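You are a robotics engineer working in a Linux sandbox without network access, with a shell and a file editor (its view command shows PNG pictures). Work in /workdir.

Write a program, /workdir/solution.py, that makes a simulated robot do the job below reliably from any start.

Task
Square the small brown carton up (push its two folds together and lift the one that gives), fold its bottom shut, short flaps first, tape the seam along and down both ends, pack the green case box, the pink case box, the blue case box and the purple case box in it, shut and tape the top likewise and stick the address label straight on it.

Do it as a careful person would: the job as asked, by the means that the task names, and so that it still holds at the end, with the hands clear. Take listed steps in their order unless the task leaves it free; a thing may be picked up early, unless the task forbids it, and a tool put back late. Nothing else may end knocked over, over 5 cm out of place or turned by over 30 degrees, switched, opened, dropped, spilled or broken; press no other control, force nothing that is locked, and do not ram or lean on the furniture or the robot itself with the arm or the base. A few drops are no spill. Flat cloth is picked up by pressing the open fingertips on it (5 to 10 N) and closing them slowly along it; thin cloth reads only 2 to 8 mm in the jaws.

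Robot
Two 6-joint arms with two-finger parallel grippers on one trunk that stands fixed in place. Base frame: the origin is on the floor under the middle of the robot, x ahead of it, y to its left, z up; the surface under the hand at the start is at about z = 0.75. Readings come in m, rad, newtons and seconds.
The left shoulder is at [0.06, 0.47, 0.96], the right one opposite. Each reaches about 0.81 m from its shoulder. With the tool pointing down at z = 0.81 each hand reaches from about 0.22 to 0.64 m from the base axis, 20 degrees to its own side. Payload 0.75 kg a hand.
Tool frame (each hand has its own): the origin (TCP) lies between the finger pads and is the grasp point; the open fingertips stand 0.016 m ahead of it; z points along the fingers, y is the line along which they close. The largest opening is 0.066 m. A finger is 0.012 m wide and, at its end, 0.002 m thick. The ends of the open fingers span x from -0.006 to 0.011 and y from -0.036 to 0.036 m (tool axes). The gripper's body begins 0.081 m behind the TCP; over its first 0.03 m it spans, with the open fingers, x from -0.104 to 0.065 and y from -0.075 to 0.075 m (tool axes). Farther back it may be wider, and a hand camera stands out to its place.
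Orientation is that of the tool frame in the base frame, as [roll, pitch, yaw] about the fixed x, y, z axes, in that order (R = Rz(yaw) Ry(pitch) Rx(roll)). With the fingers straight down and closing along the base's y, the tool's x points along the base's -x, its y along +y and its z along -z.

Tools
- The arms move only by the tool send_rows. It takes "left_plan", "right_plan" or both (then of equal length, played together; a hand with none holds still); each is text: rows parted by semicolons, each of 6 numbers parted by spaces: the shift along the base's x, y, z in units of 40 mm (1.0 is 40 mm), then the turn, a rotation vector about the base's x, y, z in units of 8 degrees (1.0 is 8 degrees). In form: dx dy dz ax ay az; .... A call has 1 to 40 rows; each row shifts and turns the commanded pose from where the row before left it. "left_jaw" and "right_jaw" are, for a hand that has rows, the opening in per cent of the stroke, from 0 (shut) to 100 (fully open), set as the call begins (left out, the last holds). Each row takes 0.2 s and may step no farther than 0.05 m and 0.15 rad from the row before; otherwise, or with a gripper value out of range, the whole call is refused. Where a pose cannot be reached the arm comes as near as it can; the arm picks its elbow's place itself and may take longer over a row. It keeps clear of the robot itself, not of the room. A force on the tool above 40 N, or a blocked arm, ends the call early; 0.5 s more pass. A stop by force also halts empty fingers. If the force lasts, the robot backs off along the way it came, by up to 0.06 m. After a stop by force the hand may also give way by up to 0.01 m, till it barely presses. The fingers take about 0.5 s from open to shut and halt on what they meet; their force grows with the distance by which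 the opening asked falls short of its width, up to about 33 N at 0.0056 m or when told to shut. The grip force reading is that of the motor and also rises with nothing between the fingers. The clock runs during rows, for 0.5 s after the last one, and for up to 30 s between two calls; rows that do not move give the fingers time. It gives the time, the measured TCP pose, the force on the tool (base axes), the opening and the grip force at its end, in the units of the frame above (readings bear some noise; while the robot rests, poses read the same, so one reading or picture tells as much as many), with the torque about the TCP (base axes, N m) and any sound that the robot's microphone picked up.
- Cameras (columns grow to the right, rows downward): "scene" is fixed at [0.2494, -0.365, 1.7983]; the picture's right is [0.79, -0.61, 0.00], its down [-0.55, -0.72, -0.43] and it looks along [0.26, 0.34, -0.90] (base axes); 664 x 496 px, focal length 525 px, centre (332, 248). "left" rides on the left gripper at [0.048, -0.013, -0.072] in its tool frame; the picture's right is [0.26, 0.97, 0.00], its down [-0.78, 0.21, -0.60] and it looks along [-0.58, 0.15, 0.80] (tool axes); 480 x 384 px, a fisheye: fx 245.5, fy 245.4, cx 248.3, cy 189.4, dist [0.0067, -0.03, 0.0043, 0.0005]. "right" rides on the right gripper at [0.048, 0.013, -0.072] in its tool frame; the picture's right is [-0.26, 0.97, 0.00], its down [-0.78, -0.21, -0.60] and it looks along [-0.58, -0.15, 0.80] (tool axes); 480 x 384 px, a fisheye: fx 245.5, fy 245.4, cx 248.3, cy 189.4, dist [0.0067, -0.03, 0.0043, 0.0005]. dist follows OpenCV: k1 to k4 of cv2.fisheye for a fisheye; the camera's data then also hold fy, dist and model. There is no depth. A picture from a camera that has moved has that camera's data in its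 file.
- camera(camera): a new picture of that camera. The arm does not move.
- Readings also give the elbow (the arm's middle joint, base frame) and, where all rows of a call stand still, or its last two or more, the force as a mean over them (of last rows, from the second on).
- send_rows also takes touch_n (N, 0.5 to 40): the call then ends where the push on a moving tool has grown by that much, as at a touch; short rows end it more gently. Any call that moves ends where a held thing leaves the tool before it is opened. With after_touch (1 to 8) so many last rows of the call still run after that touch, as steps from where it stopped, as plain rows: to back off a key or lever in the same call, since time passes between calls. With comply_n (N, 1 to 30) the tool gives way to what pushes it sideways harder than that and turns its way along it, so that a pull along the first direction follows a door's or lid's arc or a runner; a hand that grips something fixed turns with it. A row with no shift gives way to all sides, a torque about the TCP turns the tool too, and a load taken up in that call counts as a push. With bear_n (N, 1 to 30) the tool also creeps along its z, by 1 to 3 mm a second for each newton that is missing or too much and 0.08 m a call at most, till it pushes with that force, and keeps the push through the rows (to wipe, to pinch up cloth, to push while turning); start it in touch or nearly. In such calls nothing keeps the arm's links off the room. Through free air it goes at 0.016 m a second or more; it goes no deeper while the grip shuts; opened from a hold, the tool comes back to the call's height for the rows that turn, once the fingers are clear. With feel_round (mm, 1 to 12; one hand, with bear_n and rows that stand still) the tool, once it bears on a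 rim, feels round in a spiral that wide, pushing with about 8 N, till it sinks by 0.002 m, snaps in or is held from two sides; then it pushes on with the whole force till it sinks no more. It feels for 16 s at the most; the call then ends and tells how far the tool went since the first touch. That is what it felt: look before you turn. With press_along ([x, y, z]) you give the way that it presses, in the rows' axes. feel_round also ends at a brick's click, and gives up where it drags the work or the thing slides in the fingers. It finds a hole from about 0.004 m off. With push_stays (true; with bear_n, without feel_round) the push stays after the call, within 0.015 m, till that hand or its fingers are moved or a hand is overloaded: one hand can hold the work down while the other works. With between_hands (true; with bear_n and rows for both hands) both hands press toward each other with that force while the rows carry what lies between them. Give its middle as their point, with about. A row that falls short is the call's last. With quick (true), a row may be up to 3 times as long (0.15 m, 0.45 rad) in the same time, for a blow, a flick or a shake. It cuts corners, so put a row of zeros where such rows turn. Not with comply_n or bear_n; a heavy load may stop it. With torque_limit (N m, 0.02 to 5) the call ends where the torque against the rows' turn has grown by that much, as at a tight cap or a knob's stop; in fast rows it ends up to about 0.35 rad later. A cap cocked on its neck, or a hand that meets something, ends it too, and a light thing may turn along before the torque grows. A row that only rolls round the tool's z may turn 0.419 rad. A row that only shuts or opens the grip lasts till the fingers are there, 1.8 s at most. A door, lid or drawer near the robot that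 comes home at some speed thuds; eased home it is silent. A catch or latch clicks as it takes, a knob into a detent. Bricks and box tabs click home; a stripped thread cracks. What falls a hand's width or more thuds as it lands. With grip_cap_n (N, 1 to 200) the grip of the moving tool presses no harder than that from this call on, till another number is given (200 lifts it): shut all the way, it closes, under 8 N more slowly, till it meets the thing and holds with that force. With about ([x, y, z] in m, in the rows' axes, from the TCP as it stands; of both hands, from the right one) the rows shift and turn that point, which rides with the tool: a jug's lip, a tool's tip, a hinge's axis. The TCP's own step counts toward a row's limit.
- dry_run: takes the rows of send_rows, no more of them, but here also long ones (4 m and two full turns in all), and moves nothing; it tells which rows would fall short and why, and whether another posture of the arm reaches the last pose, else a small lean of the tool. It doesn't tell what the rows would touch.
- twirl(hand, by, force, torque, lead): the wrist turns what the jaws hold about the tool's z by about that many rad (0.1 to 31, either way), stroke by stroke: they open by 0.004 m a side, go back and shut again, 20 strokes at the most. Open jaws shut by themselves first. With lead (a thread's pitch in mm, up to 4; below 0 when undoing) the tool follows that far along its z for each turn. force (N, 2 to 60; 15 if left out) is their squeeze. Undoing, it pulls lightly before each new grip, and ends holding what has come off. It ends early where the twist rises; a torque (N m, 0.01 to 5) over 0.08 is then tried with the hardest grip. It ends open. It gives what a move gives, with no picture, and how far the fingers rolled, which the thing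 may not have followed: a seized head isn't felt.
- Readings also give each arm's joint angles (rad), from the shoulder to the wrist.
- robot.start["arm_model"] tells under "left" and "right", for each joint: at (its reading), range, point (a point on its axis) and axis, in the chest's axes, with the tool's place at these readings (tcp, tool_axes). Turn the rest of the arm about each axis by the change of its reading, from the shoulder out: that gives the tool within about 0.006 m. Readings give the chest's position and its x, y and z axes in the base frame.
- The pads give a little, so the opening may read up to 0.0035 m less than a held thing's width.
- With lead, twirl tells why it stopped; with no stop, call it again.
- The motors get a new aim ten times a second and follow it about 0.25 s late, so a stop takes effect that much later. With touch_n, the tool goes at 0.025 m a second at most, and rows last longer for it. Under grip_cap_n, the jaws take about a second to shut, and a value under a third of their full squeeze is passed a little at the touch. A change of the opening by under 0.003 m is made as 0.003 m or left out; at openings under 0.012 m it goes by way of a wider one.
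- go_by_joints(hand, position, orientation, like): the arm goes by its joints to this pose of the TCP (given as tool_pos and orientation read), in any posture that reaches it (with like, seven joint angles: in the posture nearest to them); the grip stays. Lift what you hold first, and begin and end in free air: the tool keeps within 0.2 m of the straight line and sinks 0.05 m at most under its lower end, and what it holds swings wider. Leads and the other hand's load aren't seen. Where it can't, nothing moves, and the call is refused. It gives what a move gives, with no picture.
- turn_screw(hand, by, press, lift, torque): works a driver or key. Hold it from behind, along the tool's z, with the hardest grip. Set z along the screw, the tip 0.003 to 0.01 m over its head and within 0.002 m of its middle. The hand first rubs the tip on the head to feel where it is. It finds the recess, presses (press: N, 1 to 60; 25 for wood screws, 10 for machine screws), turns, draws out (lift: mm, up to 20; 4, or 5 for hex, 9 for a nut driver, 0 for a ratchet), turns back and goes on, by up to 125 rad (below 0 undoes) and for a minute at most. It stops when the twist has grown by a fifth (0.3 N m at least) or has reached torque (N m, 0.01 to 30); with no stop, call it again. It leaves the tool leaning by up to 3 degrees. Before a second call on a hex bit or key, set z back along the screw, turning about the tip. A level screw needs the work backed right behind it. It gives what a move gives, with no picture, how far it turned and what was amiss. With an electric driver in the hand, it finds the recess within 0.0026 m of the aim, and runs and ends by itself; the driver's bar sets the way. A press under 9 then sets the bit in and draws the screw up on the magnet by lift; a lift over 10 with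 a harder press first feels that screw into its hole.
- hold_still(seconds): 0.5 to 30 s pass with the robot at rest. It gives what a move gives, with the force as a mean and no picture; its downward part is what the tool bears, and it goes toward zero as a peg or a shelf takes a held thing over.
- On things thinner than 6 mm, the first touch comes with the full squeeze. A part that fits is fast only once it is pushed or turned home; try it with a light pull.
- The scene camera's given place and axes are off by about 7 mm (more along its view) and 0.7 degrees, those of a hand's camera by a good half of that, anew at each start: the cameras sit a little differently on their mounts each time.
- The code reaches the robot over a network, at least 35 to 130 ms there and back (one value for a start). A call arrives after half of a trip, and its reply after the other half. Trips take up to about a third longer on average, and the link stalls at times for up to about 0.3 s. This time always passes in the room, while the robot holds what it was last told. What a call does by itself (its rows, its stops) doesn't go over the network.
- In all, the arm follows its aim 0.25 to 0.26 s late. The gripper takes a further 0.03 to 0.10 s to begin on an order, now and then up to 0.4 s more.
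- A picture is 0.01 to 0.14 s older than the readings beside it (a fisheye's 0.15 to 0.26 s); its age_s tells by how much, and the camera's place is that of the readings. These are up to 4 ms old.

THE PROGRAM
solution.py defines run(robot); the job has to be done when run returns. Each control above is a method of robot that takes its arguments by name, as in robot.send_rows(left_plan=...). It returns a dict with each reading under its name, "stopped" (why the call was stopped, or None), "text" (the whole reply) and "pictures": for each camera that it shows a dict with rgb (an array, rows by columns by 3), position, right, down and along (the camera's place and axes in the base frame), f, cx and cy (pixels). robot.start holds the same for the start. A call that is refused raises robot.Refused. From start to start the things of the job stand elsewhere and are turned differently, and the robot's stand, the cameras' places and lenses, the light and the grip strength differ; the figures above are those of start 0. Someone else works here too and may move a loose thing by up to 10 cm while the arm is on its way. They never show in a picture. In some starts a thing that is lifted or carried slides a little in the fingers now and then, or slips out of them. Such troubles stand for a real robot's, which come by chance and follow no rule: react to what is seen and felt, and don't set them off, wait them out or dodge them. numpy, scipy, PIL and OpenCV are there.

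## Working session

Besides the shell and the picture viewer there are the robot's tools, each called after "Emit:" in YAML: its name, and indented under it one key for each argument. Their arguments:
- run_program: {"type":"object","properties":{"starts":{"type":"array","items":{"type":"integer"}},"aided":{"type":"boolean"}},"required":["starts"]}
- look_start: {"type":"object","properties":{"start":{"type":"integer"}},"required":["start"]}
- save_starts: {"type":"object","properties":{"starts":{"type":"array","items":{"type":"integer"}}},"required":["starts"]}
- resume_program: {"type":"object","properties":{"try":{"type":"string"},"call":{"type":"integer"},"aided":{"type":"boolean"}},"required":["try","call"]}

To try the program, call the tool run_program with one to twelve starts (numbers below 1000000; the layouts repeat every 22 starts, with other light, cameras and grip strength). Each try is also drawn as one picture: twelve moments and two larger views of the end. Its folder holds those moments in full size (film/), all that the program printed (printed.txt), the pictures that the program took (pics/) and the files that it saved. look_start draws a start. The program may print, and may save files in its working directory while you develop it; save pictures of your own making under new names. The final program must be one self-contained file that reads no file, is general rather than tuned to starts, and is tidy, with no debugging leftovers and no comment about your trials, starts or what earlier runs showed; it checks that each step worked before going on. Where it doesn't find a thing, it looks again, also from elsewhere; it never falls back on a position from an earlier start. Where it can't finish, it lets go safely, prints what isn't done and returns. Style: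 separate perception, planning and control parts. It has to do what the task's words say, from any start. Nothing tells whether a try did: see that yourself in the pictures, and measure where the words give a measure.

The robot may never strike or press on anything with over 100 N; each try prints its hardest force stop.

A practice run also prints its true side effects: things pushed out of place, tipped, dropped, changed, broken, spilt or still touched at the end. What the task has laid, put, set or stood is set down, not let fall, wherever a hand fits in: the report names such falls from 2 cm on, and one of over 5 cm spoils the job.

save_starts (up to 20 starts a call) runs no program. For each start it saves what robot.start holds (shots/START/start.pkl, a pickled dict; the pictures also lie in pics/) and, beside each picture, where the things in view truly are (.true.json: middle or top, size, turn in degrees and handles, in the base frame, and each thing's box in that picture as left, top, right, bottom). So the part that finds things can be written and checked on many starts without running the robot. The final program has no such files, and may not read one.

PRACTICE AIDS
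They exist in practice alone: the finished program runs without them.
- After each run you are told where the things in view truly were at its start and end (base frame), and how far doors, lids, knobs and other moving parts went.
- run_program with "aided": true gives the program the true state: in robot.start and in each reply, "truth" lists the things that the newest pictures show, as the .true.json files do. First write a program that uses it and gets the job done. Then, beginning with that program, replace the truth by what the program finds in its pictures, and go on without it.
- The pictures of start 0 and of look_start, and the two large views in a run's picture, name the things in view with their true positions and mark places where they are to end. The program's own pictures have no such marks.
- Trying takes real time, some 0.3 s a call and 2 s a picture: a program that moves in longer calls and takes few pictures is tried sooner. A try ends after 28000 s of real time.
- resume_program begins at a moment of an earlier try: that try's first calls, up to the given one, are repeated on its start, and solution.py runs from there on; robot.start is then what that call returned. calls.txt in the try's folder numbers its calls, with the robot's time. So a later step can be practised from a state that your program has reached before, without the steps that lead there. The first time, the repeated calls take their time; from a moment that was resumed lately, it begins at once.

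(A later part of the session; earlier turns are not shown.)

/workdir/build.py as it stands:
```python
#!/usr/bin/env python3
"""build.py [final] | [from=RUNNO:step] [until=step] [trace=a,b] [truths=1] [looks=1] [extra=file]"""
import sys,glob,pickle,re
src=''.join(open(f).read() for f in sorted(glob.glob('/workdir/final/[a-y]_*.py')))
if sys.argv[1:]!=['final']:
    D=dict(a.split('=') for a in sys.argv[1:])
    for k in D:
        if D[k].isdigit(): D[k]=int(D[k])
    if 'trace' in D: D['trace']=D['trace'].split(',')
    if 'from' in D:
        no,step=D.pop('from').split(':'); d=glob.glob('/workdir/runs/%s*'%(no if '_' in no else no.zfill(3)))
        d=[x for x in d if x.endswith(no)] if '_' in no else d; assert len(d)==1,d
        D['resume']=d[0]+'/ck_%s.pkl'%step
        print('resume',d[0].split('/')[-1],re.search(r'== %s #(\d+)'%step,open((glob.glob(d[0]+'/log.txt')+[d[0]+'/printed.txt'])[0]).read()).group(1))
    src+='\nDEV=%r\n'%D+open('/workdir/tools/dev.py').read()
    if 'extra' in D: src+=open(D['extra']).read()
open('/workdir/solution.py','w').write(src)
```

```bash
cd /workdir; grep -vE "est |tru |fit " runs/134_start68/log.txt | cut -c1-130 | head -60; ./build.py from=112_start67:gun2 until=top_inspect extra=exp/gt2.py troubles=2
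```

```text
#341 (130 12 20 0 5) kin 134 2 -12 > a144 n9 h-21 al24 roll2 |C 436 -156 y54 
#343 (147 12 15 0 1) kin 145 -0 6 > a154 n9 h-3 al18 roll2 |C 436 -156 y54 
#345 (157 0 12 0 0) kin 154 -2 -1 > a163 n5 h-11 al15 roll1 |C 436 -156 y54 
#347 (157 -14 10 0 0) kin 155 -1 -15 > a164 n8 h-25 al13 roll2 |C 436 -156 y54 
#353 (151 -20 10 0 0) kin 149 1 -23 > a154 n3 h-30 al12 roll-0 |C 438 -156 y54 
#357 (143 -20 10 0 0) kin 145 -1 -19 > a151 n3 h-27 al11 roll-0 |C 438 -156 y54 
#359 (135 -20 10 -3 0) kin 132 0 -21 > a138 n2 h-29 al11 roll0 |C 438 -156 y54 
#361 (135 -20 10 -8 1) kin 131 0 -22 > a136 n2 h-27 al10 roll0 |C 438 -156 y54 rip
#363 (135 -30 10 -8 1) kin 130 1 -31 > a137 n6 h-39 al12 roll-0 |C 438 -156 y54 
#365 (135 -40 10 -8 1) kin 129 2 -40 > a136 n7 h-47 al11 roll-0 |C 438 -156 y54 
#367 (135 -50 10 -8 1) kin 129 0 -52 > a136 n7 h-60 al12 roll0 |C 438 -156 y54 
#369 (135 -57 10 -8 1) kin 129 0 -60 > a136 n7 h-68 al12 roll0 |C 438 -156 y54 
#371 (147 -50 10 0 0) kin 147 -2 -49 > a154 n5 h-57 al12 roll-1 |C 438 -156 y54 
#373 (157 -14 10 0 0) kin 158 -2 -15 > a164 n5 h-22 al11 roll-1 |C 438 -156 y54 
#379 (151 -20 10 0 0) kin 152 1 -21 > a159 n3 h-28 al11 roll-0 |C 438 -156 y54 
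#382 (143 -20 10 0 0) kin 144 -1 -20 > a150 n2 h-27 al11 roll-0 |C 438 -156 y54 
#384 (135 -20 10 -3 0) kin 131 0 -21 > a137 n3 h-28 al11 roll1 |C 438 -156 y54 
#386 (135 -20 10 -14 2) kin 126 1 -24 > a135 n10 h-36 al13 roll-0 |C 438 -156 y54 
#388 (135 -30 10 -14 2) kin 125 2 -33 > a136 n10 h-48 al14 roll-0 |C 438 -156 y54 rip
#390 (135 -40 10 -14 2) kin 125 1 -44 > a136 n7 h-59 al14 roll0 |C 438 -156 y54 
#392 (135 -50 10 -14 2) kin 125 0 -54 > a136 n8 h-69 al14 roll-0 |C 438 -156 y54 
#394 (135 -57 10 -14 2) kin 125 -1 -61 > a136 n5 h-76 al14 roll0 |C 438 -156 y54 
#396 (147 -50 10 0 0) kin 147 -4 -47 > a158 n4 h-62 al14 roll-1 |C 438 -156 y54 
#398 (157 -14 10 0 0) kin 158 -1 -14 > a169 n6 h-30 al14 roll-1 |C 438 -156 y54 
#404 (151 -20 10 0 0) kin 152 4 -20 > a159 n7 h-28 al12 roll0 |C 438 -156 y54 
#406 (143 -20 10 0 0) kin 144 5 -20 > a149 n8 h-26 al11 roll1 |C 438 -156 y54 
#408 (135 -20 10 -3 0) kin 131 5 -22 > a139 n7 h-29 al12 roll1 |C 438 -156 y54 
#410 (135 -20 10 -19 3) kin 124 10 -26 > a136 n16 h-43 al15 roll-0 |C 438 -156 y54 rip
#412 (135 -30 10 -19 3) kin 124 8 -36 > a137 n14 h-53 al15 roll1 |C 438 -157 y55 rip
#414 (135 -40 10 -19 3) kin 124 7 -47 > a136 n12 h-63 al15 roll1 |C 438 -157 y55 
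#416 (135 -50 10 -19 3) kin 123 5 -56 > a136 n11 h-73 al15 roll-0 |C 438 -157 y55 
#418 (135 -57 10 -19 3) kin 123 5 -63 > a136 n10 h-79 al15 roll0 |C 438 -157 y55 
#420 (147 -50 10 0 0) kin 147 1 -48 > a161 n8 h-66 al15 roll-1 |C 438 -157 y55 
== bottom_tape #428 t697
== gun_back #443 t732
   tape scene top 1.0
   tape left 0 0.06
   tape left top None
   tape right 2 0.062
   tape right top None
== bottom_inspect #453 t751
resume 112_start67 700
```

Emit:
resume_program:
  try: "112_start67"
  call: 700
  aided: true

```text
start 67: the program ran to its end; ended at 1531 s after 102 calls; force stops 0; side effects: none; picture: runs/135_start67/film.png
truly, at the start (base frame, m): green case box middle [0.346, 0.102, 0.769], turned -41.0 degrees; small brown carton inside top [0.435, -0.085, 0.838], turned -90.0 degrees; pink case box middle [0.376, 0.24, 0.769], turned 170.0 degrees; blue case box middle [0.487, 0.139, 0.769], turned 90.0 degrees; purple case box middle [0.692, -0.273, 0.769], turned -83.0 degrees; address label middle [0.625, 0.16, 0.825], turned -90.0 degrees; small brown carton left bottom flap middle [0.39, -0.05, 0.759], turned to 0.0 degrees (shut 90.0, open 0.0); small brown carton front bottom flap middle [0.386, -0.085, 0.752], turned to 0.0 degrees (shut 90.0, open 0.0); small brown carton back bottom flap middle [0.386, -0.255, 0.762], turned to 0.0 degrees (shut 90.0, open 0.0); small brown carton left wall middle [0.48, -0.05, 0.759], turned to 2.0 degrees (shut 90.0, open 0.0); small brown carton back wall middle [0.48, -0.255, 0.762], turned to 178.0 degrees (shut 90.0, open 0.0); label feeder middle [0.651, 0.16, 0.787], turned -90.0 degrees; small brown carton left top flap middle [0.57, -0.05, 0.759], turned to 0.0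 degrees (shut 90.0, open 0.0)
truly, at the end (base frame, m): small brown carton middle [0.476, -0.082, 0.802], turned -34.0 degrees; address label middle [0.625, 0.16, 0.825], turned -90.0 degrees
truly, parts that move: small brown carton left bottom flap turns from 90 (shut) to 0 (open) degrees: 0 at the start, 0 to 137.9 on the way, 89.7 at the end; small brown carton front bottom flap turns from 90 (shut) to 0 (open) degrees: 0 at the start, 0 to 90.3 on the way, 90 at the end; small brown carton back bottom flap turns from 90 (shut) to 0 (open) degrees: 0 at the start, -6 to 90.3 on the way, 90 at the end; small brown carton left wall turns from 90 (shut) to 0 (open) degrees: 2 at the start, 2 to 135 on the way, 87.8 at the end; small brown carton back wall turns from 90 (shut) to 0 (open) degrees: 178 at the start, 45 to 178 on the way, 92.2 at the end; small brown carton left top flap turns from 90 (shut) to 0 (open) degrees: 0 at the start, 0 to 127.8 on the way, 90 at the end; small brown carton front top flap turns from 90 (shut) to 0 (open) degrees: 0 at the start, -1.3 to 90.3 on the way, 90.3 at the end; small brown carton back top flap turns from 90 (shut) to 0 (open) degrees: 0 at the start, -0.6 to 90.3 on the way, 90.2 at the end
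```

```bash
cd /workdir; grep -vE "est |tru |fit " runs/135_start67/log.txt | cut -c1-130 | head -60
```

```text
#740 (130 12 20 0 5) kin 131 2 -1 > a125 n1 h9 al17 roll-1 |C 429 -154 y56 
#742 (147 12 15 0 1) kin 144 -0 9 > a144 n-3 h8 al16 roll-2 |C 429 -155 y56 
#744 (157 0 12 0 0) kin 153 -1 3 > a153 n-3 h2 al13 roll-2 |C 429 -155 y56 
#746 (157 -14 10 0 0) kin 155 -1 -11 > a153 n-3 h-11 al11 roll-2 |C 429 -155 y56 
#752 (151 -20 10 0 0) kin 149 -1 -16 > a151 n-6 h-17 al11 roll-1 |C 429 -155 y56 
#756 (143 -20 10 0 0) kin 144 -0 -21 > a146 n-4 h-22 al11 roll-0 |C 429 -155 y56 
#758 (135 -20 10 -3 0) kin 134 2 -22 > a136 n-2 h-25 al11 roll0 |C 429 -155 y56 
#760 (135 -20 10 -8 1) kin 133 2 -24 > a136 n-3 h-24 al11 roll0 |C 429 -155 y56 rip
#762 (135 -30 11 -8 1) kin 133 1 -32 > a136 n-3 h-35 al13 roll0 |C 429 -155 y56 
#764 (135 -40 14 -8 1) kin 133 1 -42 > a135 n-3 h-43 al15 roll-0 |C 429 -155 y56 rip
#766 (135 -50 16 -8 1) kin 133 0 -51 > a136 n-3 h-52 al18 roll-0 |C 429 -155 y56 
#768 (147 -50 16 0 0) kin 149 -1 -50 > a147 n-10 h-52 al18 roll-1 |C 429 -155 y56 
== top_tape #776 t1475
== gun_back #792 t1511
   tape scene top 1.0
   tape left 0 0.084
   tape left top 1.0
   tape right 2 0.084
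   tape right top None
== top_inspect #802 t1530
```

```bash
cd /workdir; ./build.py troubles=14
```

```text
(no output)
```

Emit:
run_program:
  starts: [88,92,93,96,98,103,104,105,106,107,108,109]

```text
start 88: the program ran to its end; ended at 1512 s after 818 calls; force stops 0; side effects: none; picture: runs/136_start88/film.png
truly, at the start (base frame, m): small brown carton middle [0.498, -0.056, 0.752], turned -92.0 degrees; green case box middle [0.535, 0.256, 0.769], turned -120.0 degrees; small brown carton inside top [0.453, -0.054, 0.838], turned -92.0 degrees; pink case box middle [0.374, 0.186, 0.769], turned 5.0 degrees; blue case box middle [0.501, 0.141, 0.769], turned 14.0 degrees; purple case box middle [0.69, -0.155, 0.769], turned 26.0 degrees; address label middle [0.655, 0.1, 0.825], turned -76.0 degrees; small brown carton back bottom flap middle [0.397, -0.222, 0.762], turned to 0.0 degrees (shut 90.0, open 0.0); small brown carton front bottom flap middle [0.404, -0.052, 0.752], turned to 0.0 degrees (shut 90.0, open 0.0); small brown carton left bottom flap middle [0.41, -0.017, 0.759], turned to 0.0 degrees (shut 90.0, open 0.0); small brown carton back wall middle [0.491, -0.225, 0.762], turned to 178.0 degrees (shut 90.0, open 0.0); small brown carton left wall middle [0.5, -0.021, 0.759], turned to 2.0 degrees (shut 90.0, open 0.0); small brown carton back top flap middle [0.585, -0.229, 0.762], turned to 0.0 degrees (shut 90.0, open 0.0); small brown carton front top flap middle [0.592, -0.06, 0.752], turned to 0.0 degrees (shut 90.0, open 0.0); small brown carton left top flap middle [0.589, -0.024, 0.759], turned to 0.0 degrees (shut 90.0, open 0.0); label feeder middle [0.68, 0.106, 0.787], turned -76.0 degrees
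truly, at the end (base frame, m): small brown carton middle [0.487, -0.083, 0.802], turned -37.0 degrees; address label middle [0.411, -0.192, 0.855], turned -128.0 degrees; red tape gun middle [0.487, -0.495, 0.779], turned 4.0 degrees
truly, parts that move: small brown carton back bottom flap turns from 90 (shut) to 0 (open) degrees: 0 at the start, -2.7 to 90.3 on the way, 90 at the end; small brown carton front bottom flap turns from 90 (shut) to 0 (open) degrees: 0 at the start, 0 to 90.3 on the way, 90 at the end; small brown carton left bottom flap turns from 90 (shut) to 0 (open) degrees: 0 at the start, 0 to 135.2 on the way, 89.7 at the end; small brown carton back wall turns from 90 (shut) to 0 (open) degrees: 178 at the start, 45 to 178 on the way, 92.2 at the end; small brown carton left wall turns from 90 (shut) to 0 (open) degrees: 2 at the start, 2 to 135 on the way, 87.8 at the end; small brown carton back top flap turns from 90 (shut) to 0 (open) degrees: 0 at the start, 0 to 90.3 on the way, 90.3 at the end; small brown carton front top flap turns from 90 (shut) to 0 (open) degrees: 0 at the start, -0.9 to 90.3 on the way, 90.2 at the end; small brown carton left top flap turns from 90 (shut) to 0 (open) degrees: 0 at the start, 0 to 127 on the way, 90 at the end
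END #818 t1511 skew -1.0

start 92: the program ran to its end; ended at 1620 s after 849 calls; force stops 0; side effects: none; picture: runs/136_start92/film.png
truly, at the start (base frame, m): small brown carton middle [0.423, -0.273, 0.752], turned -83.0 degrees; green case box middle [0.354, -0.101, 0.769], turned -177.0 degrees; small brown carton inside top [0.379, -0.279, 0.838], turned -83.0 degrees; pink case box middle [0.322, 0.063, 0.769], turned -89.0 degrees; blue case box middle [0.494, 0.013, 0.769], turned -60.0 degrees; purple case box middle [0.634, -0.129, 0.769], turned -96.0 degrees; address label middle [0.611, 0.042, 0.825], turned -78.0 degrees; small brown carton back wall middle [0.445, -0.442, 0.762], turned to 178.0 degrees (shut 90.0, open 0.0); small brown carton back bottom flap middle [0.352, -0.454, 0.762], turned to 0.0 degrees (shut 90.0, open 0.0); small brown carton back top flap middle [0.538, -0.43, 0.762], turned to 0.0 degrees (shut 90.0, open 0.0); small brown carton left wall middle [0.419, -0.239, 0.759], turned to 2.0 degrees (shut 90.0, open 0.0); small brown carton front bottom flap middle [0.33, -0.285, 0.752], turned to 0.0 degrees (shut 90.0, open 0.0); small brown carton front top flap middle [0.516, -0.262, 0.752], turned to 0.0 degrees (shut 90.0, open 0.0); small brown carton left bottom flap middle [0.33, -0.25, 0.759], turned to 0.0 degrees (shut 90.0, open 0.0); small brown carton left top flap middle [0.508, -0.227, 0.759], turned to 0.0 degrees (shut 90.0, open 0.0); red tape gun middle [0.449, -0.653, 0.779], turned 5.0 degrees
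truly, at the end (base frame, m): small brown carton middle [0.483, -0.083, 0.802], turned -35.0 degrees; address label middle [0.41, -0.193, 0.855], turned -126.0 degrees; red tape gun middle [0.44, -0.654, 0.779], turned 5.0 degrees
truly, parts that move: small brown carton back wall turns from 90 (shut) to 0 (open) degrees: 178 at the start, 45 to 178 on the way, 92.2 at the end; small brown carton back bottom flap turns from 90 (shut) to 0 (open) degrees: 0 at the start, -2.8 to 90.3 on the way, 90 at the end; small brown carton back top flap turns from 90 (shut) to 0 (open) degrees: 0 at the start, 0 to 90.3 on the way, 90.2 at the end; small brown carton left wall turns from 90 (shut) to 0 (open) degrees: 2 at the start, 2 to 135 on the way, 87.8 at the end; small brown carton front bottom flap turns from 90 (shut) to 0 (open) degrees: 0 at the start, 0 to 90.3 on the way, 90 at the end; small brown carton front top flap turns from 90 (shut) to 0 (open) degrees: 0 at the start, -0.5 to 90.3 on the way, 90.2 at the end; small brown carton left bottom flap turns from 90 (shut) to 0 (open) degrees: 0 at the start, 0 to 135.5 on the way, 89.7 at the end; small brown carton left top flap turns from 90 (shut) to 0 (open) degrees: 0 at the start, 0 to 127.3 on the way, 90 at the end
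END #849 t1619 skew -0.6

start 93: the program ran to its end; ended at 1475 s after 785 calls; force stops 0; side effects: none; picture: runs/136_start93/film.png
truly, at the start (base frame, m): small brown carton middle [0.417, -0.055, 0.752], turned -91.0 degrees; green case box middle [0.323, 0.17, 0.769], turned -17.0 degrees; small brown carton inside top [0.372, -0.055, 0.838], turned -91.0 degrees; pink case box middle [0.305, 0.282, 0.769], turned -92.0 degrees; blue case box middle [0.47, 0.201, 0.769], turned -138.0 degrees; purple case box middle [0.638, 0.11, 0.769], turned 177.0 degrees; address label middle [0.623, 0.223, 0.825], turned -84.0 degrees; small brown carton left bottom flap middle [0.328, -0.019, 0.759], turned to 0.0 degrees (shut 90.0, open 0.0); small brown carton front bottom flap middle [0.323, -0.054, 0.752], turned to 0.0 degrees (shut 90.0, open 0.0); small brown carton left wall middle [0.417, -0.02, 0.759], turned to 2.0 degrees (shut 90.0, open 0.0); small brown carton back bottom flap middle [0.321, -0.224, 0.762], turned to 0.0 degrees (shut 90.0, open 0.0); small brown carton left top flap middle [0.507, -0.022, 0.759], turned to 0.0 degrees (shut 90.0, open 0.0); small brown carton back wall middle [0.414, -0.225, 0.762], turned to 178.0 degrees (shut 90.0, open 0.0); small brown carton front top flap middle [0.511, -0.057, 0.752], turned to 0.0 degrees (shut 90.0, open 0.0); small brown carton back top flap middle [0.508, -0.227, 0.762], turned to 0.0 degrees (shut 90.0, open 0.0); label feeder middle [0.648, 0.226, 0.787], turned -84.0 degrees
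truly, at the end (base frame, m): small brown carton middle [0.491, -0.086, 0.802], turned -38.0 degrees; address label middle [0.413, -0.189, 0.855], turned -128.0 degrees; red tape gun middle [0.448, -0.453, 0.779], turned 7.0 degrees
truly, parts that move: small brown carton left bottom flap turns from 90 (shut) to 0 (open) degrees: 0 at the start, 0 to 137.2 on the way, 89.7 at the end; small brown carton front bottom flap turns from 90 (shut) to 0 (open) degrees: 0 at the start, 0 to 90.3 on the way, 90 at the end; small brown carton left wall turns from 90 (shut) to 0 (open) degrees: 2 at the start, 2 to 135 on the way, 87.9 at the end; small brown carton back bottom flap turns from 90 (shut) to 0 (open) degrees: 0 at the start, -3.3 to 90.3 on the way, 90 at the end; small brown carton left top flap turns from 90 (shut) to 0 (open) degrees: 0 at the start, 0 to 124.7 on the way, 90 at the end; small brown carton back wall turns from 90 (shut) to 0 (open) degrees: 178 at the start, 45 to 178 on the way, 92.1 at the end; small brown carton front top flap turns from 90 (shut) to 0 (open) degrees: 0 at the start, -0.1 to 90.3 on the way, 90.2 at the end; small brown carton back top flap turns from 90 (shut) to 0 (open) degrees: 0 at the start, -4.1 to 90.3 on the way, 90.2 at the end
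END #785 t1474 skew -0.7

start 96: the program ran to its end; ended at 1498 s after 806 calls; force stops 0; side effects: none; picture: runs/136_start96/film.png
truly, at the start (base frame, m): green case box middle [0.451, 0.189, 0.769], turned -3.0 degrees; small brown carton inside top [0.437, -0.008, 0.838], turned -106.0 degrees; pink case box middle [0.299, 0.241, 0.769], turned -93.0 degrees; blue case box middle [0.458, 0.324, 0.769], turned 115.0 degrees; purple case box middle [0.654, -0.245, 0.769], turned -114.0 degrees; address label middle [0.601, 0.209, 0.825], turned -69.0 degrees; small brown carton back bottom flap middle [0.341, -0.157, 0.762], turned to 0.0 degrees (shut 90.0, open 0.0); small brown carton front bottom flap middle [0.39, 0.006, 0.752], turned to 0.0 degrees (shut 90.0, open 0.0); small brown carton left bottom flap middle [0.403, 0.038, 0.759], turned to 0.0 degrees (shut 90.0, open 0.0); small brown carton back wall middle [0.431, -0.184, 0.762], turned to 178.0 degrees (shut 90.0, open 0.0); small brown carton left wall middle [0.49, 0.013, 0.759], turned to 2.0 degrees (shut 90.0, open 0.0); small brown carton back top flap middle [0.521, -0.21, 0.762], turned to 0.0 degrees (shut 90.0, open 0.0); small brown carton front top flap middle [0.57, -0.047, 0.752], turned to 0.0 degrees (shut 90.0, open 0.0); small brown carton left top flap middle [0.576, -0.013, 0.759], turned to 0.0 degrees (shut 90.0, open 0.0); label feeder middle [0.625, 0.218, 0.787], turned -69.0 degrees
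truly, at the end (base frame, m): small brown carton middle [0.484, -0.085, 0.802], turned -37.0 degrees; address label middle [0.406, -0.189, 0.855], turned -127.0 degrees; red tape gun middle [0.45, -0.45, 0.779], turned 8.0 degrees
truly, parts that move: small brown carton back bottom flap turns from 90 (shut) to 0 (open) degrees: 0 at the start, -2.8 to 90.3 on the way, 90 at the end; small brown carton front bottom flap turns from 90 (shut) to 0 (open) degrees: 0 at the start, 0 to 90.3 on the way, 90 at the end; small brown carton left bottom flap turns from 90 (shut) to 0 (open) degrees: 0 at the start, 0 to 136.1 on the way, 89.7 at the end; small brown carton back wall turns from 90 (shut) to 0 (open) degrees: 178 at the start, 45 to 178 on the way, 92.2 at the end; small brown carton left wall turns from 90 (shut) to 0 (open) degrees: 2 at the start, 2 to 135 on the way, 87.8 at the end; small brown carton back top flap turns from 90 (shut) to 0 (open) degrees: 0 at the start, 0 to 90.3 on the way, 90.3 at the end; small brown carton front top flap turns from 90 (shut) to 0 (open) degrees: 0 at the start, -0.1 to 90.3 on the way, 90.2 at the end; small brown carton left top flap turns from 90 (shut) to 0 (open) degrees: 0 at the start, 0 to 126.2 on the way, 90 at the end
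END #806 t1497 skew 0.0

start 98: the program ran to its end; ended at 1948 s after 995 calls; force stops 0; side effects: none; picture: runs/136_start98/film.png
truly, at the start (base frame, m): green case box middle [0.376, 0.188, 0.769], turned -58.0 degrees; small brown carton inside top [0.45, -0.041, 0.838], turned -98.0 degrees; pink case box middle [0.411, 0.342, 0.769], turned 22.0 degrees; blue case box middle [0.493, 0.157, 0.769], turned -77.0 degrees; purple case box middle [0.672, -0.129, 0.769], turned 75.0 degrees; address label middle [0.607, 0.192, 0.825], turned -71.0 degrees; small brown carton front bottom flap middle [0.401, -0.034, 0.752], turned to 0.0 degrees (shut 90.0, open 0.0); small brown carton left bottom flap middle [0.409, 0.0, 0.759], turned to 0.0 degrees (shut 90.0, open 0.0); small brown carton back bottom flap middle [0.379, -0.203, 0.762], turned to 0.0 degrees (shut 90.0, open 0.0); small brown carton left wall middle [0.499, -0.012, 0.759], turned to 2.0 degrees (shut 90.0, open 0.0); small brown carton back wall middle [0.472, -0.215, 0.762], turned to 178.0 degrees (shut 90.0, open 0.0); small brown carton left top flap middle [0.588, -0.024, 0.759], turned to 0.0 degrees (shut 90.0, open 0.0); small brown carton front top flap middle [0.587, -0.059, 0.752], turned to 0.0 degrees (shut 90.0, open 0.0); small brown carton back top flap middle [0.565, -0.227, 0.762], turned to 0.0 degrees (shut 90.0, open 0.0); label feeder middle [0.631, 0.201, 0.787], turned -71.0 degrees
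truly, at the end (base frame, m): small brown carton middle [0.488, -0.089, 0.802], turned -38.0 degrees; address label middle [0.411, -0.188, 0.855], turned -129.0 degrees
truly, parts that move: small brown carton front bottom flap turns from 90 (shut) to 0 (open) degrees: 0 at the start, 0 to 90.3 on the way, 90 at the end; small brown carton left bottom flap turns from 90 (shut) to 0 (open) degrees: 0 at the start, 0 to 137.4 on the way, 89.7 at the end; small brown carton back bottom flap turns from 90 (shut) to 0 (open) degrees: 0 at the start, -5.6 to 90.3 on the way, 90 at the end; small brown carton left wall turns from 90 (shut) to 0 (open) degrees: 2 at the start, 2 to 135 on the way, 87.8 at the end; small brown carton back wall turns from 90 (shut) to 0 (open) degrees: 178 at the start, 45 to 178 on the way, 92.2 at the end; small brown carton left top flap turns from 90 (shut) to 0 (open) degrees: 0 at the start, 0 to 123.9 on the way, 90 at the end; small brown carton front top flap turns from 90 (shut) to 0 (open) degrees: 0 at the start, -0.2 to 90.3 on the way, 90.2 at the end; small brown carton back top flap turns from 90 (shut) to 0 (open) degrees: 0 at the start, 0 to 90.3 on the way, 90.2 at the end
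Trouble at "square": the carton has not come out as it should
Trouble at "square": the carton has not come out as it should
Trouble at "square": the carton has not come out as it should
Trouble at "square": the carton has not come out as it should
END #995 t1948 skew 0.3

start 103: the program ran to its end; ended at 1630 s after 869 calls; force stops 0; side effects: none; picture: runs/136_start103/film.png
truly, at the start (base frame, m): small brown carton middle [0.411, -0.038, 0.752], turned -85.0 degrees; green case box middle [0.324, 0.158, 0.769], turned -41.0 degrees; small brown carton inside top [0.367, -0.042, 0.838], turned -85.0 degrees; pink case box middle [0.325, 0.305, 0.769], turned 165.0 degrees; blue case box middle [0.479, 0.199, 0.769], turned -59.0 degrees; purple case box middle [0.632, -0.219, 0.769], turned -74.0 degrees; address label middle [0.647, 0.123, 0.825], turned -58.0 degrees; small brown carton front bottom flap middle [0.318, -0.046, 0.752], turned to 0.0 degrees (shut 90.0, open 0.0); small brown carton left bottom flap middle [0.318, -0.011, 0.759], turned to 0.0 degrees (shut 90.0, open 0.0); small brown carton left wall middle [0.408, -0.003, 0.759], turned to 2.0 degrees (shut 90.0, open 0.0); small brown carton back bottom flap middle [0.332, -0.215, 0.762], turned to 0.0 degrees (shut 90.0, open 0.0); small brown carton back wall middle [0.426, -0.207, 0.762], turned to 178.0 degrees (shut 90.0, open 0.0); small brown carton left top flap middle [0.498, 0.005, 0.759], turned to 0.0 degrees (shut 90.0, open 0.0); small brown carton front top flap middle [0.505, -0.03, 0.752], turned to 0.0 degrees (shut 90.0, open 0.0); small brown carton back top flap middle [0.519, -0.199, 0.762], turned to 0.0 degrees (shut 90.0, open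 0.0); label feeder middle [0.669, 0.137, 0.787], turned -58.0 degrees
truly, at the end (base frame, m): small brown carton middle [0.48, -0.085, 0.802], turned -37.0 degrees; address label middle [0.401, -0.19, 0.855], turned -126.0 degrees; red tape gun middle [0.451, -0.449, 0.779], turned 8.0 degrees
truly, parts that move: small brown carton front bottom flap turns from 90 (shut) to 0 (open) degrees: 0 at the start, 0 to 90.3 on the way, 90 at the end; small brown carton left bottom flap turns from 90 (shut) to 0 (open) degrees: 0 at the start, 0 to 136.3 on the way, 89.7 at the end; small brown carton left wall turns from 90 (shut) to 0 (open) degrees: 2 at the start, 2 to 135 on the way, 87.8 at the end; small brown carton back bottom flap turns from 90 (shut) to 0 (open) degrees: 0 at the start, -4.7 to 90.3 on the way, 90 at the end; small brown carton back wall turns from 90 (shut) to 0 (open) degrees: 178 at the start, 45 to 178 on the way, 92.2 at the end; small brown carton left top flap turns from 90 (shut) to 0 (open) degrees: 0 at the start, 0 to 124.5 on the way, 90 at the end; small brown carton front top flap turns from 90 (shut) to 0 (open) degrees: 0 at the start, -0.3 to 90.3 on the way, 90.2 at the end; small brown carton back top flap turns from 90 (shut) to 0 (open) degrees: 0 at the start, 0 to 90.3 on the way, 90.2 at the end
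Trouble at "gun": stopped in row 8 (right hand): the held thing left the tool; the commanded pose is now the measured one
END #869 t1629 skew 0.5

start 104: the program ran to its end; ended at 1586 s after 843 calls; force stops 0; side effects: none; picture: runs/136_start104/film.png
truly, at the start (base frame, m): small brown carton middle [0.459, -0.173, 0.752], turned -90.0 degrees; green case box middle [0.39, 0.063, 0.769], turned 2.0 degrees; small brown carton inside top [0.415, -0.173, 0.838], turned -90.0 degrees; pink case box middle [0.453, 0.234, 0.769], turned -22.0 degrees; blue case box middle [0.534, 0.054, 0.769], turned -83.0 degrees; purple case box middle [0.717, -0.238, 0.769], turned 101.0 degrees; address label middle [0.625, 0.11, 0.825], turned -90.0 degrees; small brown carton left bottom flap middle [0.369, -0.138, 0.759], turned to 0.0 degrees (shut 90.0, open 0.0); small brown carton front bottom flap middle [0.365, -0.173, 0.752], turned to 0.0 degrees (shut 90.0, open 0.0); small brown carton left wall middle [0.459, -0.138, 0.759], turned to 2.0 degrees (shut 90.0, open 0.0); small brown carton back bottom flap middle [0.366, -0.343, 0.762], turned to 0.0 degrees (shut 90.0, open 0.0); small brown carton back wall middle [0.46, -0.343, 0.762], turned to 178.0 degrees (shut 90.0, open 0.0); small brown carton left top flap middle [0.549, -0.137, 0.759], turned to 0.0 degrees (shut 90.0, open 0.0); small brown carton front top flap middle [0.553, -0.173, 0.752], turned to 0.0 degrees (shut 90.0, open 0.0); small brown carton back top flap middle [0.553, -0.342, 0.762], turned to 0.0 degrees (shut 90.0, open 0.0); label feeder middle [0.651, 0.11, 0.787], turned -90.0 degrees
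truly, at the end (base frame, m): small brown carton middle [0.478, -0.088, 0.802], turned -36.0 degrees; address label middle [0.401, -0.193, 0.855], turned -127.0 degrees
truly, parts that move: small brown carton left bottom flap turns from 90 (shut) to 0 (open) degrees: 0 at the start, 0 to 136.2 on the way, 89.7 at the end; small brown carton front bottom flap turns from 90 (shut) to 0 (open) degrees: 0 at the start, 0 to 90.3 on the way, 90 at the end; small brown carton left wall turns from 90 (shut) to 0 (open) degrees: 2 at the start, 2 to 135 on the way, 87.9 at the end; small brown carton back bottom flap turns from 90 (shut) to 0 (open) degrees: 0 at the start, -6 to 90.3 on the way, 90 at the end; small brown carton back wall turns from 90 (shut) to 0 (open) degrees: 178 at the start, 45 to 178 on the way, 92.1 at the end; small brown carton left top flap turns from 90 (shut) to 0 (open) degrees: 0 at the start, 0 to 123.6 on the way, 90 at the end; small brown carton front top flap turns from 90 (shut) to 0 (open) degrees: 0 at the start, 0 to 90.3 on the way, 90.2 at the end; small brown carton back top flap turns from 90 (shut) to 0 (open) degrees: 0 at the start, 0 to 90.3 on the way, 90.3 at the end
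END #843 t1585 skew -0.6

start 105: the program ran to its end; ended at 1728 s after 920 calls; force stops 1, the hardest at 43 N; side effects: none; picture: runs/136_start105/film.png
truly, at the start (base frame, m): green case box middle [0.477, 0.099, 0.769], turned 101.0 degrees; small brown carton inside top [0.38, -0.095, 0.838], turned -95.0 degrees; pink case box middle [0.351, 0.094, 0.769], turned -13.0 degrees; blue case box middle [0.623, -0.092, 0.769], turned 108.0 degrees; purple case box middle [0.674, -0.346, 0.769], turned 163.0 degrees; address label middle [0.595, 0.199, 0.825], turned -118.0 degrees; small brown carton left bottom flap middle [0.338, -0.056, 0.759], turned to 0.0 degrees (shut 90.0, open 0.0); small brown carton left wall middle [0.427, -0.064, 0.759], turned to 2.0 degrees (shut 90.0, open 0.0); small brown carton front bottom flap middle [0.331, -0.091, 0.752], turned to 0.0 degrees (shut 90.0, open 0.0); small brown carton back bottom flap middle [0.316, -0.26, 0.762], turned to 0.0 degrees (shut 90.0, open 0.0); small brown carton back wall middle [0.41, -0.269, 0.762], turned to 178.0 degrees (shut 90.0, open 0.0); small brown carton left top flap middle [0.517, -0.072, 0.759], turned to 0.0 degrees (shut 90.0, open 0.0); label feeder middle [0.618, 0.187, 0.787], turned -118.0 degrees; small brown carton front top flap middle [0.518, -0.107, 0.752], turned to 0.0 degrees (shut 90.0, open 0.0); small brown carton back top flap middle [0.503, -0.277, 0.762], turned to 0.0 degrees (shut 90.0, open 0.0)
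truly, at the end (base frame, m): small brown carton middle [0.481, -0.089, 0.802], turned -38.0 degrees; address label middle [0.403, -0.192, 0.855], turned -128.0 degrees
truly, parts that move: small brown carton left bottom flap turns from 90 (shut) to 0 (open) degrees: 0 at the start, 0 to 136.2 on the way, 89.7 at the end; small brown carton left wall turns from 90 (shut) to 0 (open) degrees: 2 at the start, 2 to 135 on the way, 87.9 at the end; small brown carton front bottom flap turns from 90 (shut) to 0 (open) degrees: 0 at the start, 0 to 90.3 on the way, 90 at the end; small brown carton back bottom flap turns from 90 (shut) to 0 (open) degrees: 0 at the start, 0 to 90.3 on the way, 90 at the end; small brown carton back wall turns from 90 (shut) to 0 (open) degrees: 178 at the start, 45 to 178 on the way, 92.1 at the end; small brown carton left top flap turns from 90 (shut) to 0 (open) degrees: 0 at the start, 0 to 125 on the way, 90 at the end; small brown carton front top flap turns from 90 (shut) to 0 (open) degrees: 0 at the start, -0.5 to 90.3 on the way, 90.2 at the end; small brown carton back top flap turns from 90 (shut) to 0 (open) degrees: 0 at the start, -4.4 to 90.3 on the way, 90.3 at the end
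Trouble at "bottom long": stopped in row 17 (right hand): the force on the tool passed its limit at 43 N (the readings are from after the stop); the commanded pose is now the measured one
END #920 t1727 skew 0.0

start 106: the program ran to its end; ended at 1866 s after 970 calls; force stops 0; side effects: none; picture: runs/136_start106/film.png
truly, at the start (base frame, m): green case box middle [0.315, 0.153, 0.769], turned -59.0 degrees; small brown carton inside top [0.369, -0.052, 0.838], turned -89.0 degrees; pink case box middle [0.319, 0.289, 0.769], turned 113.0 degrees; blue case box middle [0.426, 0.178, 0.769], turned 79.0 degrees; purple case box middle [0.67, -0.143, 0.769], turned -80.0 degrees; address label middle [0.655, 0.132, 0.825], turned -63.0 degrees; small brown carton front bottom flap middle [0.319, -0.052, 0.752], turned to 0.0 degrees (shut 90.0, open 0.0); small brown carton back bottom flap middle [0.322, -0.222, 0.762], turned to 0.0 degrees (shut 90.0, open 0.0); small brown carton left bottom flap middle [0.323, -0.017, 0.759], turned to 0.0 degrees (shut 90.0, open 0.0); small brown carton back wall middle [0.416, -0.221, 0.762], turned to 178.0 degrees (shut 90.0, open 0.0); small brown carton left wall middle [0.413, -0.016, 0.759], turned to 2.0 degrees (shut 90.0, open 0.0); small brown carton front top flap middle [0.507, -0.049, 0.752], turned to 0.0 degrees (shut 90.0, open 0.0); small brown carton back top flap middle [0.51, -0.219, 0.762], turned to 0.0 degrees (shut 90.0, open 0.0); small brown carton left top flap middle [0.503, -0.014, 0.759], turned to 0.0 degrees (shut 90.0, open 0.0); red tape gun middle [0.449, -0.453, 0.779], turned 5.0 degrees
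truly, at the end (base frame, m): small brown carton middle [0.479, -0.089, 0.802], turned -37.0 degrees; address label middle [0.402, -0.194, 0.855], turned -126.0 degrees; red tape gun middle [0.444, -0.452, 0.779], turned 8.0 degrees
truly, parts that move: small brown carton front bottom flap turns from 90 (shut) to 0 (open) degrees: 0 at the start, 0 to 90.3 on the way, 90 at the end; small brown carton back bottom flap turns from 90 (shut) to 0 (open) degrees: 0 at the start, -2.1 to 90.3 on the way, 90 at the end; small brown carton left bottom flap turns from 90 (shut) to 0 (open) degrees: 0 at the start, 0 to 137.2 on the way, 89.7 at the end; small brown carton back wall turns from 90 (shut) to 0 (open) degrees: 178 at the start, 45 to 178 on the way, 92.2 at the end; small brown carton left wall turns from 90 (shut) to 0 (open) degrees: 2 at the start, 2 to 135 on the way, 87.8 at the end; small brown carton front top flap turns from 90 (shut) to 0 (open) degrees: 0 at the start, -0.5 to 90.3 on the way, 90.2 at the end; small brown carton back top flap turns from 90 (shut) to 0 (open) degrees: 0 at the start, 0 to 90.6 on the way, 90.3 at the end; small brown carton left top flap turns from 90 (shut) to 0 (open) degrees: 0 at the start, 0 to 127.8 on the way, 90 at the end
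END #970 t1865 skew 0.3

start 107: the program ran to its end; ended at 1443 s after 762 calls; force stops 2, the hardest at 40 N; side effects: none; picture: runs/136_start107/film.png
truly, at the start (base frame, m): small brown carton middle [0.43, -0.235, 0.752], turned -90.0 degrees; green case box middle [0.637, -0.144, 0.769], turned -103.0 degrees; small brown carton inside top [0.385, -0.235, 0.838], turned -90.0 degrees; pink case box middle [0.326, 0.017, 0.769], turned -121.0 degrees; blue case box middle [0.474, 0.044, 0.769], turned -118.0 degrees; purple case box middle [0.651, -0.359, 0.769], turned -3.0 degrees; address label middle [0.575, 0.01, 0.825], turned -90.0 degrees; small brown carton left bottom flap middle [0.34, -0.2, 0.759], turned to 0.0 degrees (shut 90.0, open 0.0); label feeder middle [0.601, 0.01, 0.787], turned -90.0 degrees; small brown carton left wall middle [0.43, -0.2, 0.759], turned to 2.0 degrees (shut 90.0, open 0.0); small brown carton front bottom flap middle [0.336, -0.235, 0.752], turned to 0.0 degrees (shut 90.0, open 0.0); small brown carton left top flap middle [0.52, -0.2, 0.759], turned to 0.0 degrees (shut 90.0, open 0.0); small brown carton back bottom flap middle [0.336, -0.405, 0.762], turned to 0.0 degrees (shut 90.0, open 0.0); small brown carton back wall middle [0.43, -0.405, 0.762], turned to 178.0 degrees (shut 90.0, open 0.0); small brown carton front top flap middle [0.524, -0.235, 0.752], turned to 0.0 degrees (shut 90.0, open 0.0); small brown carton back top flap middle [0.524, -0.405, 0.762], turned to 0.0 degrees (shut 90.0, open 0.0)
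truly, at the end (base frame, m): small brown carton middle [0.488, 0.051, 0.802], turned -90.0 degrees; green case box middle [0.432, -0.013, 0.776], turned -89.0 degrees; small brown carton inside top [0.401, 0.051, 0.758], turned -90.0 degrees; pink case box middle [0.362, -0.01, 0.776], turned 90.0 degrees; blue case box middle [0.435, 0.106, 0.776], turned -90.0 degrees; address label middle [0.575, 0.01, 0.825], turned -90.0 degrees; small brown carton left top flap middle [0.401, 0.164, 0.892], turned to 7.9 degrees (shut 90.0, open 0.0)
truly, parts that move: small brown carton left bottom flap turns from 90 (shut) to 0 (open) degrees: 0 at the start, 0 to 136.3 on the way, 89.9 at the end; small brown carton left wall turns from 90 (shut) to 0 (open) degrees: 2 at the start, 2 to 135 on the way, 87.8 at the end; small brown carton front bottom flap turns from 90 (shut) to 0 (open) degrees: 0 at the start, 0 to 90.3 on the way, 90.1 at the end; small brown carton left top flap turns from 90 (shut) to 0 (open) degrees: 0 at the start, -1.5 to 21.1 on the way, 7.9 at the end; small brown carton back bottom flap turns from 90 (shut) to 0 (open) degrees: 0 at the start, -2.1 to 90.3 on the way, 90.1 at the end; small brown carton back wall turns from 90 (shut) to 0 (open) degrees: 178 at the start, 45 to 178 on the way, 92.2 at the end; small brown carton front top flap turns from 90 (shut) to 0 (open) degrees: 0 at the start, -0.3 to 1.7 on the way, -0.3 at the end; small brown carton back top flap turns from 90 (shut) to 0 (open) degrees: 0 at the start, -14.5 to 0 on the way, -1.2 at the end
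Trouble at "flat": stopped in row 16 (right hand): the force on the tool passed its limit at 40 N (the readings are from after the stop); the commanded pose is now the measured one
Trouble at "square": stopped in row 22 (right hand): the force on the tool passed its limit at 40 N (the readings are from after the stop); the commanded pose is now the measured one
Trouble at "purple": the left hand finds no way into the carton
Trouble at "purple": the left hand finds no way into the carton
Trouble at "purple": the left hand finds no way into the carton
Trouble at "purple": the left hand finds no way into the carton
Trouble at "purple": the left hand finds no way into the carton
Trouble at "purple": the left hand finds no way into the carton
Trouble at "purple": the left hand finds no way into the carton
Trouble at "purple": the left hand finds no way into the carton
Trouble at "purple": the left hand finds no way into the carton
Trouble at "purple": the left hand finds no way into the carton
Not done: shutting and taping the top, packing the purple box, sticking the label on straight
END #762 t1442 skew None

start 108: the program ran to its end; ended at 1637 s after 905 calls; force stops 0; side effects: none; picture: runs/136_start108/film.png
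truly, at the start (base frame, m): small brown carton middle [0.427, -0.187, 0.752], turned -83.0 degrees; green case box middle [0.603, -0.073, 0.769], turned -84.0 degrees; small brown carton inside top [0.382, -0.192, 0.838], turned -83.0 degrees; pink case box middle [0.295, 0.065, 0.769], turned 91.0 degrees; blue case box middle [0.377, 0.007, 0.769], turned 85.0 degrees; purple case box middle [0.615, -0.221, 0.769], turned -99.0 degrees; address label middle [0.566, 0.077, 0.825], turned -62.0 degrees; small brown carton left bottom flap middle [0.333, -0.163, 0.759], turned to 0.0 degrees (shut 90.0, open 0.0); small brown carton front bottom flap middle [0.333, -0.198, 0.752], turned to 0.0 degrees (shut 90.0, open 0.0); small brown carton left wall middle [0.423, -0.152, 0.759], turned to 2.0 degrees (shut 90.0, open 0.0); small brown carton back bottom flap middle [0.353, -0.367, 0.762], turned to 0.0 degrees (shut 90.0, open 0.0); small brown carton back wall middle [0.446, -0.356, 0.762], turned to 178.0 degrees (shut 90.0, open 0.0); small brown carton left top flap middle [0.512, -0.142, 0.759], turned to 0.0 degrees (shut 90.0, open 0.0); small brown carton front top flap middle [0.52, -0.176, 0.752], turned to 0.0 degrees (shut 90.0, open 0.0); small brown carton back top flap middle [0.54, -0.345, 0.762], turned to 0.0 degrees (shut 90.0, open 0.0)
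truly, at the end (base frame, m): small brown carton middle [0.482, -0.083, 0.802], turned -36.0 degrees; address label middle [0.366, -0.166, 0.855], turned -130.0 degrees; red tape gun middle [0.393, -0.601, 0.779], turned 5.0 degrees; small brown carton back top flap middle [0.41, -0.192, 0.853], turned to 90.3 degrees (shut 90.0, open 0.0)
truly, parts that move: small brown carton left bottom flap turns from 90 (shut) to 0 (open) degrees: 0 at the start, 0 to 136.3 on the way, 89.7 at the end; small brown carton front bottom flap turns from 90 (shut) to 0 (open) degrees: 0 at the start, 0 to 90.3 on the way, 90 at the end; small brown carton left wall turns from 90 (shut) to 0 (open) degrees: 2 at the start, 2 to 135 on the way, 87.8 at the end; small brown carton back bottom flap turns from 90 (shut) to 0 (open) degrees: 0 at the start, 0 to 90.3 on the way, 90 at the end; small brown carton back wall turns from 90 (shut) to 0 (open) degrees: 178 at the start, 45 to 178 on the way, 92.2 at the end; small brown carton left top flap turns from 90 (shut) to 0 (open) degrees: 0 at the start, 0 to 127.6 on the way, 90 at the end; small brown carton front top flap turns from 90 (shut) to 0 (open) degrees: 0 at the start, -1.2 to 90.3 on the way, 90.2 at the end; small brown carton back top flap turns from 90 (shut) to 0 (open) degrees: 0 at the start, -1.8 to 90.3 on the way, 90.3 at the end
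END #905 t1636 skew -3.7

start 109: the program ran to its end; ended at 1581 s after 848 calls; force stops 0; side effects: none; picture: runs/136_start109/film.png
truly, at the start (base frame, m): green case box middle [0.419, 0.154, 0.769], turned -12.0 degrees; small brown carton inside top [0.394, -0.045, 0.838], turned -92.0 degrees; pink case box middle [0.45, 0.256, 0.769], turned 90.0 degrees; blue case box middle [0.645, 0.072, 0.769], turned 144.0 degrees; purple case box middle [0.649, -0.114, 0.769], turned -88.0 degrees; address label middle [0.624, 0.215, 0.825], turned -100.0 degrees; small brown carton front bottom flap middle [0.345, -0.044, 0.752], turned to 0.0 degrees (shut 90.0, open 0.0); small brown carton back bottom flap middle [0.34, -0.214, 0.762], turned to 0.0 degrees (shut 90.0, open 0.0); small brown carton left bottom flap middle [0.35, -0.009, 0.759], turned to 0.0 degrees (shut 90.0, open 0.0); small brown carton back wall middle [0.434, -0.216, 0.762], turned to 178.0 degrees (shut 90.0, open 0.0); small brown carton left wall middle [0.44, -0.011, 0.759], turned to 2.0 degrees (shut 90.0, open 0.0); small brown carton front top flap middle [0.532, -0.049, 0.752], turned to 0.0 degrees (shut 90.0, open 0.0); small brown carton back top flap middle [0.528, -0.219, 0.762], turned to 0.0 degrees (shut 90.0, open 0.0); small brown carton left top flap middle [0.53, -0.014, 0.759], turned to 0.0 degrees (shut 90.0, open 0.0); red tape gun middle [0.449, -0.453, 0.779], turned 5.0 degrees; label feeder middle [0.649, 0.211, 0.787], turned -100.0 degrees
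truly, at the end (base frame, m): small brown carton middle [0.486, -0.089, 0.802], turned -36.0 degrees; address label middle [0.414, -0.192, 0.855], turned -126.0 degrees; red tape gun middle [0.444, -0.444, 0.779], turned 7.0 degrees
truly, parts that move: small brown carton front bottom flap turns from 90 (shut) to 0 (open) degrees: 0 at the start, 0 to 90.3 on the way, 90 at the end; small brown carton back bottom flap turns from 90 (shut) to 0 (open) degrees: 0 at the start, -5.4 to 90.3 on the way, 90 at the end; small brown carton left bottom flap turns from 90 (shut) to 0 (open) degrees: 0 at the start, 0 to 136.5 on the way, 89.7 at the end; small brown carton back wall turns from 90 (shut) to 0 (open) degrees: 178 at the start, 45 to 178 on the way, 92.2 at the end; small brown carton left wall turns from 90 (shut) to 0 (open) degrees: 2 at the start, 2 to 135 on the way, 87.8 at the end; small brown carton front top flap turns from 90 (shut) to 0 (open) degrees: 0 at the start, -0.4 to 90.3 on the way, 90.2 at the end; small brown carton back top flap turns from 90 (shut) to 0 (open) degrees: 0 at the start, 0 to 90.3 on the way, 90.3 at the end; small brown carton left top flap turns from 90 (shut) to 0 (open) degrees: 0 at the start, 0 to 124.3 on the way, 90 at the end
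END #848 t1580 skew 0.4
```

```bash
cd /workdir; python3 tools/fin.py 136; cut -c1-170 runs/136_start107/log.txt | grep -v "heard" | head -90
```

```text
88 inspections {0: 1, 1: 1}
92 inspections {0: 1, 1: 1}
93 inspections {0: 1, 1: 1}
96 inspections {0: 1, 1: 1}
98 inspections {0: 1, 1: 1}
103 inspections {0: 2, 1: 1}
104 inspections {0: 1, 1: 1}
105 inspections {0: 1, 1: 1}
106 inspections {0: 1, 1: 1}
107 inspections {0: 1}
108 inspections {0: 1, 1: 1}
109 inspections {0: 1, 1: 1}
    est [ 433 -318  756] yaw 0.1 roll -90 sh -88.0 up [0 0 0 0]
== survey #39 t59
    est [ 431 -318  756] yaw 0.3 roll -90 sh -88.0 up [0 0 0 0]
== clear_blue #47 t72
    est [ 431 -318  756] yaw 0.3 roll -90 sh -88.0 up [0 0 0 0]
== clear_blue2 #63 t97
    est [ 431 -318  756] yaw 0.3 roll -90 sh -88.0 up [0 0 0 0]
== clear_blue3 #81 t130
  #90 STOP stopped in row 16 (right hand): the force on the tool passed its limit at 40 N (the readin
   at #90 _send:1319 < move:1347 < drag:1726 < place_flat:2030
   #90  |R tip 405 -260 765 e(0 0 0) F(-1 -2 2) g49.6
    est [ 431 -318  756] yaw 0.2 roll -90 sh -88.0 up [0 0 0 0]
Trouble at "flat": stopped in row 16 (right hand): the force on the tool passed its limit at 40 N (the readings are from after the stop); the commanded pose is now the me
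== flat #91 t149
    est [ 406 -239  757] yaw -4.4 roll -90 sh -87.6 up [0 0 0 0]
== recover #108 t184
    est [ 406 -238  757] yaw -4.5 roll -90 sh -87.6 up [0 0 0 0]
== flat2 #117 t200
    est [ 406 -238  757] yaw -4.6 roll -90 sh -87.6 up [0 0 0 0]
== flat3 #127 t216
    est [ 406 -238  757] yaw -4.7 roll -90 sh -87.6 up [0 0 0 0]
== flat4 #136 t232
    est [ 406 -238  757] yaw -4.7 roll -90 sh -87.6 up [0 0 0 0]
== clear_green #152 t260
    est [ 407 -238  757] yaw -4.7 roll -90 sh -87.6 up [0 0 0 0]
== clear_green2 #170 t296
   #186 look scene pur!
    est [ 406 -238  757] yaw -4.7 roll -90 sh -87.6 up [0 0 0 0]
== clear_purple #187 t329
    est [ 406 -238  757] yaw -4.7 roll -90 sh -87.6 up [0 0 0 0]
== clear_purple2 #206 t365
  #220 STOP stopped in row 22 (right hand): the force on the tool passed its limit at 40 N (the readin
   at #220 _send:1319 < move:1347 < square:2091
   #220  |L tip 435 81 815 e(2 -2 0) F(-1 2 0) g0.0 |R tip 416 -190 873 e(0 0 0) F(-5 -4 5) g0.0
    est [ 406 -238  757] yaw -4.8 roll -90 sh -87.6 up [0 0 0 0]
Trouble at "square": stopped in row 22 (right hand): the force on the tool passed its limit at 40 N (the readings are from after the stop); the commanded pose is now the 
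== square #221 t398
   recognised 5 1 [  0.39  -0.17   0.   -17.13 -90.     1.46   0.     0.     0.     0.  ]
   recognised 5 3 [  0.39  -0.17   0.   -17.22 -90.     1.53   0.     0.     0.     0.  ]
    est [ 386 -168  838] yaw -17.2 roll -90 sh 1.5 up [0 0 0 0]
== recover2 #241 t440
    est [ 386 -106  886] yaw -4.1 roll 0 sh 0.1 up [ 2  0 -1  0]
== stand #254 t471
    est [ 386 -106  886] yaw -4.3 roll 0 sh 0.4 up [82  1 83 -1]
== bottom_short #280 t534
    est [ 377 -105  886] yaw -0.4 roll 0 sh -1.4 up [88 39 86  0]
== bottom_fork #307 t593
    est [ 394 -111  886] yaw -4.7 roll 0 sh -1.7 up [89 39 84  0]
== slide_to_bottom_long #335 t638
    est [ 396 -113  886] yaw -5.3 roll 0 sh -1.8 up [88 52 88 53]
== bottom_long #356 t693
    est [ 434 -159  886] yaw 56.1 roll 0 sh -2.1 up [88 52 88 53]
== slide_to_bottom_tape #390 t753
    est [ 434 -159  886] yaw 56.2 roll 0 sh -2.1 up [88 52 88 53]
== gun #402 t777
    est [ 434 -159  886] yaw 56.5 roll 0 sh -2.1 up [90 90 90 90]
== bottom_tape #465 t872
    est [ 434 -159  886] yaw 56.5 roll 0 sh -2.1 up [90 90 90 90]
== gun_back #481 t908
   tape scene top 1.0
   tape left 0 0.06
   tape left top 1.0
   tape right 2 0.06
   tape right top None
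    est [ 434 -160  886] yaw 56.4 roll 0 sh -2.1 up [90 90 90 90]
== bottom_inspect #491 t928
    est [401  50 886] yaw 0.5 roll 0 sh -2.4 up [90 90 90 90]
== slide_to_flip #521 t989
    est [398  52 804] yaw 0.1 roll 0 sh 2.6 up [ 7 -1  0  0]
== flip #552 t1051
    est [398  52 804] yaw 0.1 roll 0 sh 2.5 up [ 8 -1  0  0]
== green #576 t1094
    est [398  52 804] yaw 0.1 roll 0 sh 2.5 up [ 8 -1  0  0]
== pink #599 t1138
    est [402  48 804] yaw 0.5 roll 0 sh 2.5 up [ 8 -1  0  0]
== blue #620 t1180
   at #620 pack:1917 < <lambda>:2843
   #620  |L tip 420 90 981 e(-1 1 -2) F(-12 15 -6) g63.7
    est [402  48 804] yaw 0.5 roll 0 sh 2.5 up [ 8 -1  0  0]
Trouble at "purple": the left hand finds no way into the carton
== purple #621 t1180
    est [402  48 804] yaw 0.4 roll 0 sh 2.4 up [8 0 0 0]
== recover3 #636 t1211
   at #636 pack:1917 < <lambda>:2843
   #636 
    est [402  48 804] yaw 0.4 roll 0 sh 2.4 up [8 0 0 0]
Trouble at "purple": the left hand finds no way into the carton
== purple2 #637 t1211
    est [402  49 804] yaw 0.4 roll 0 sh 2.4 up [9 0 0 0]
== recover4 #650 t1236
```

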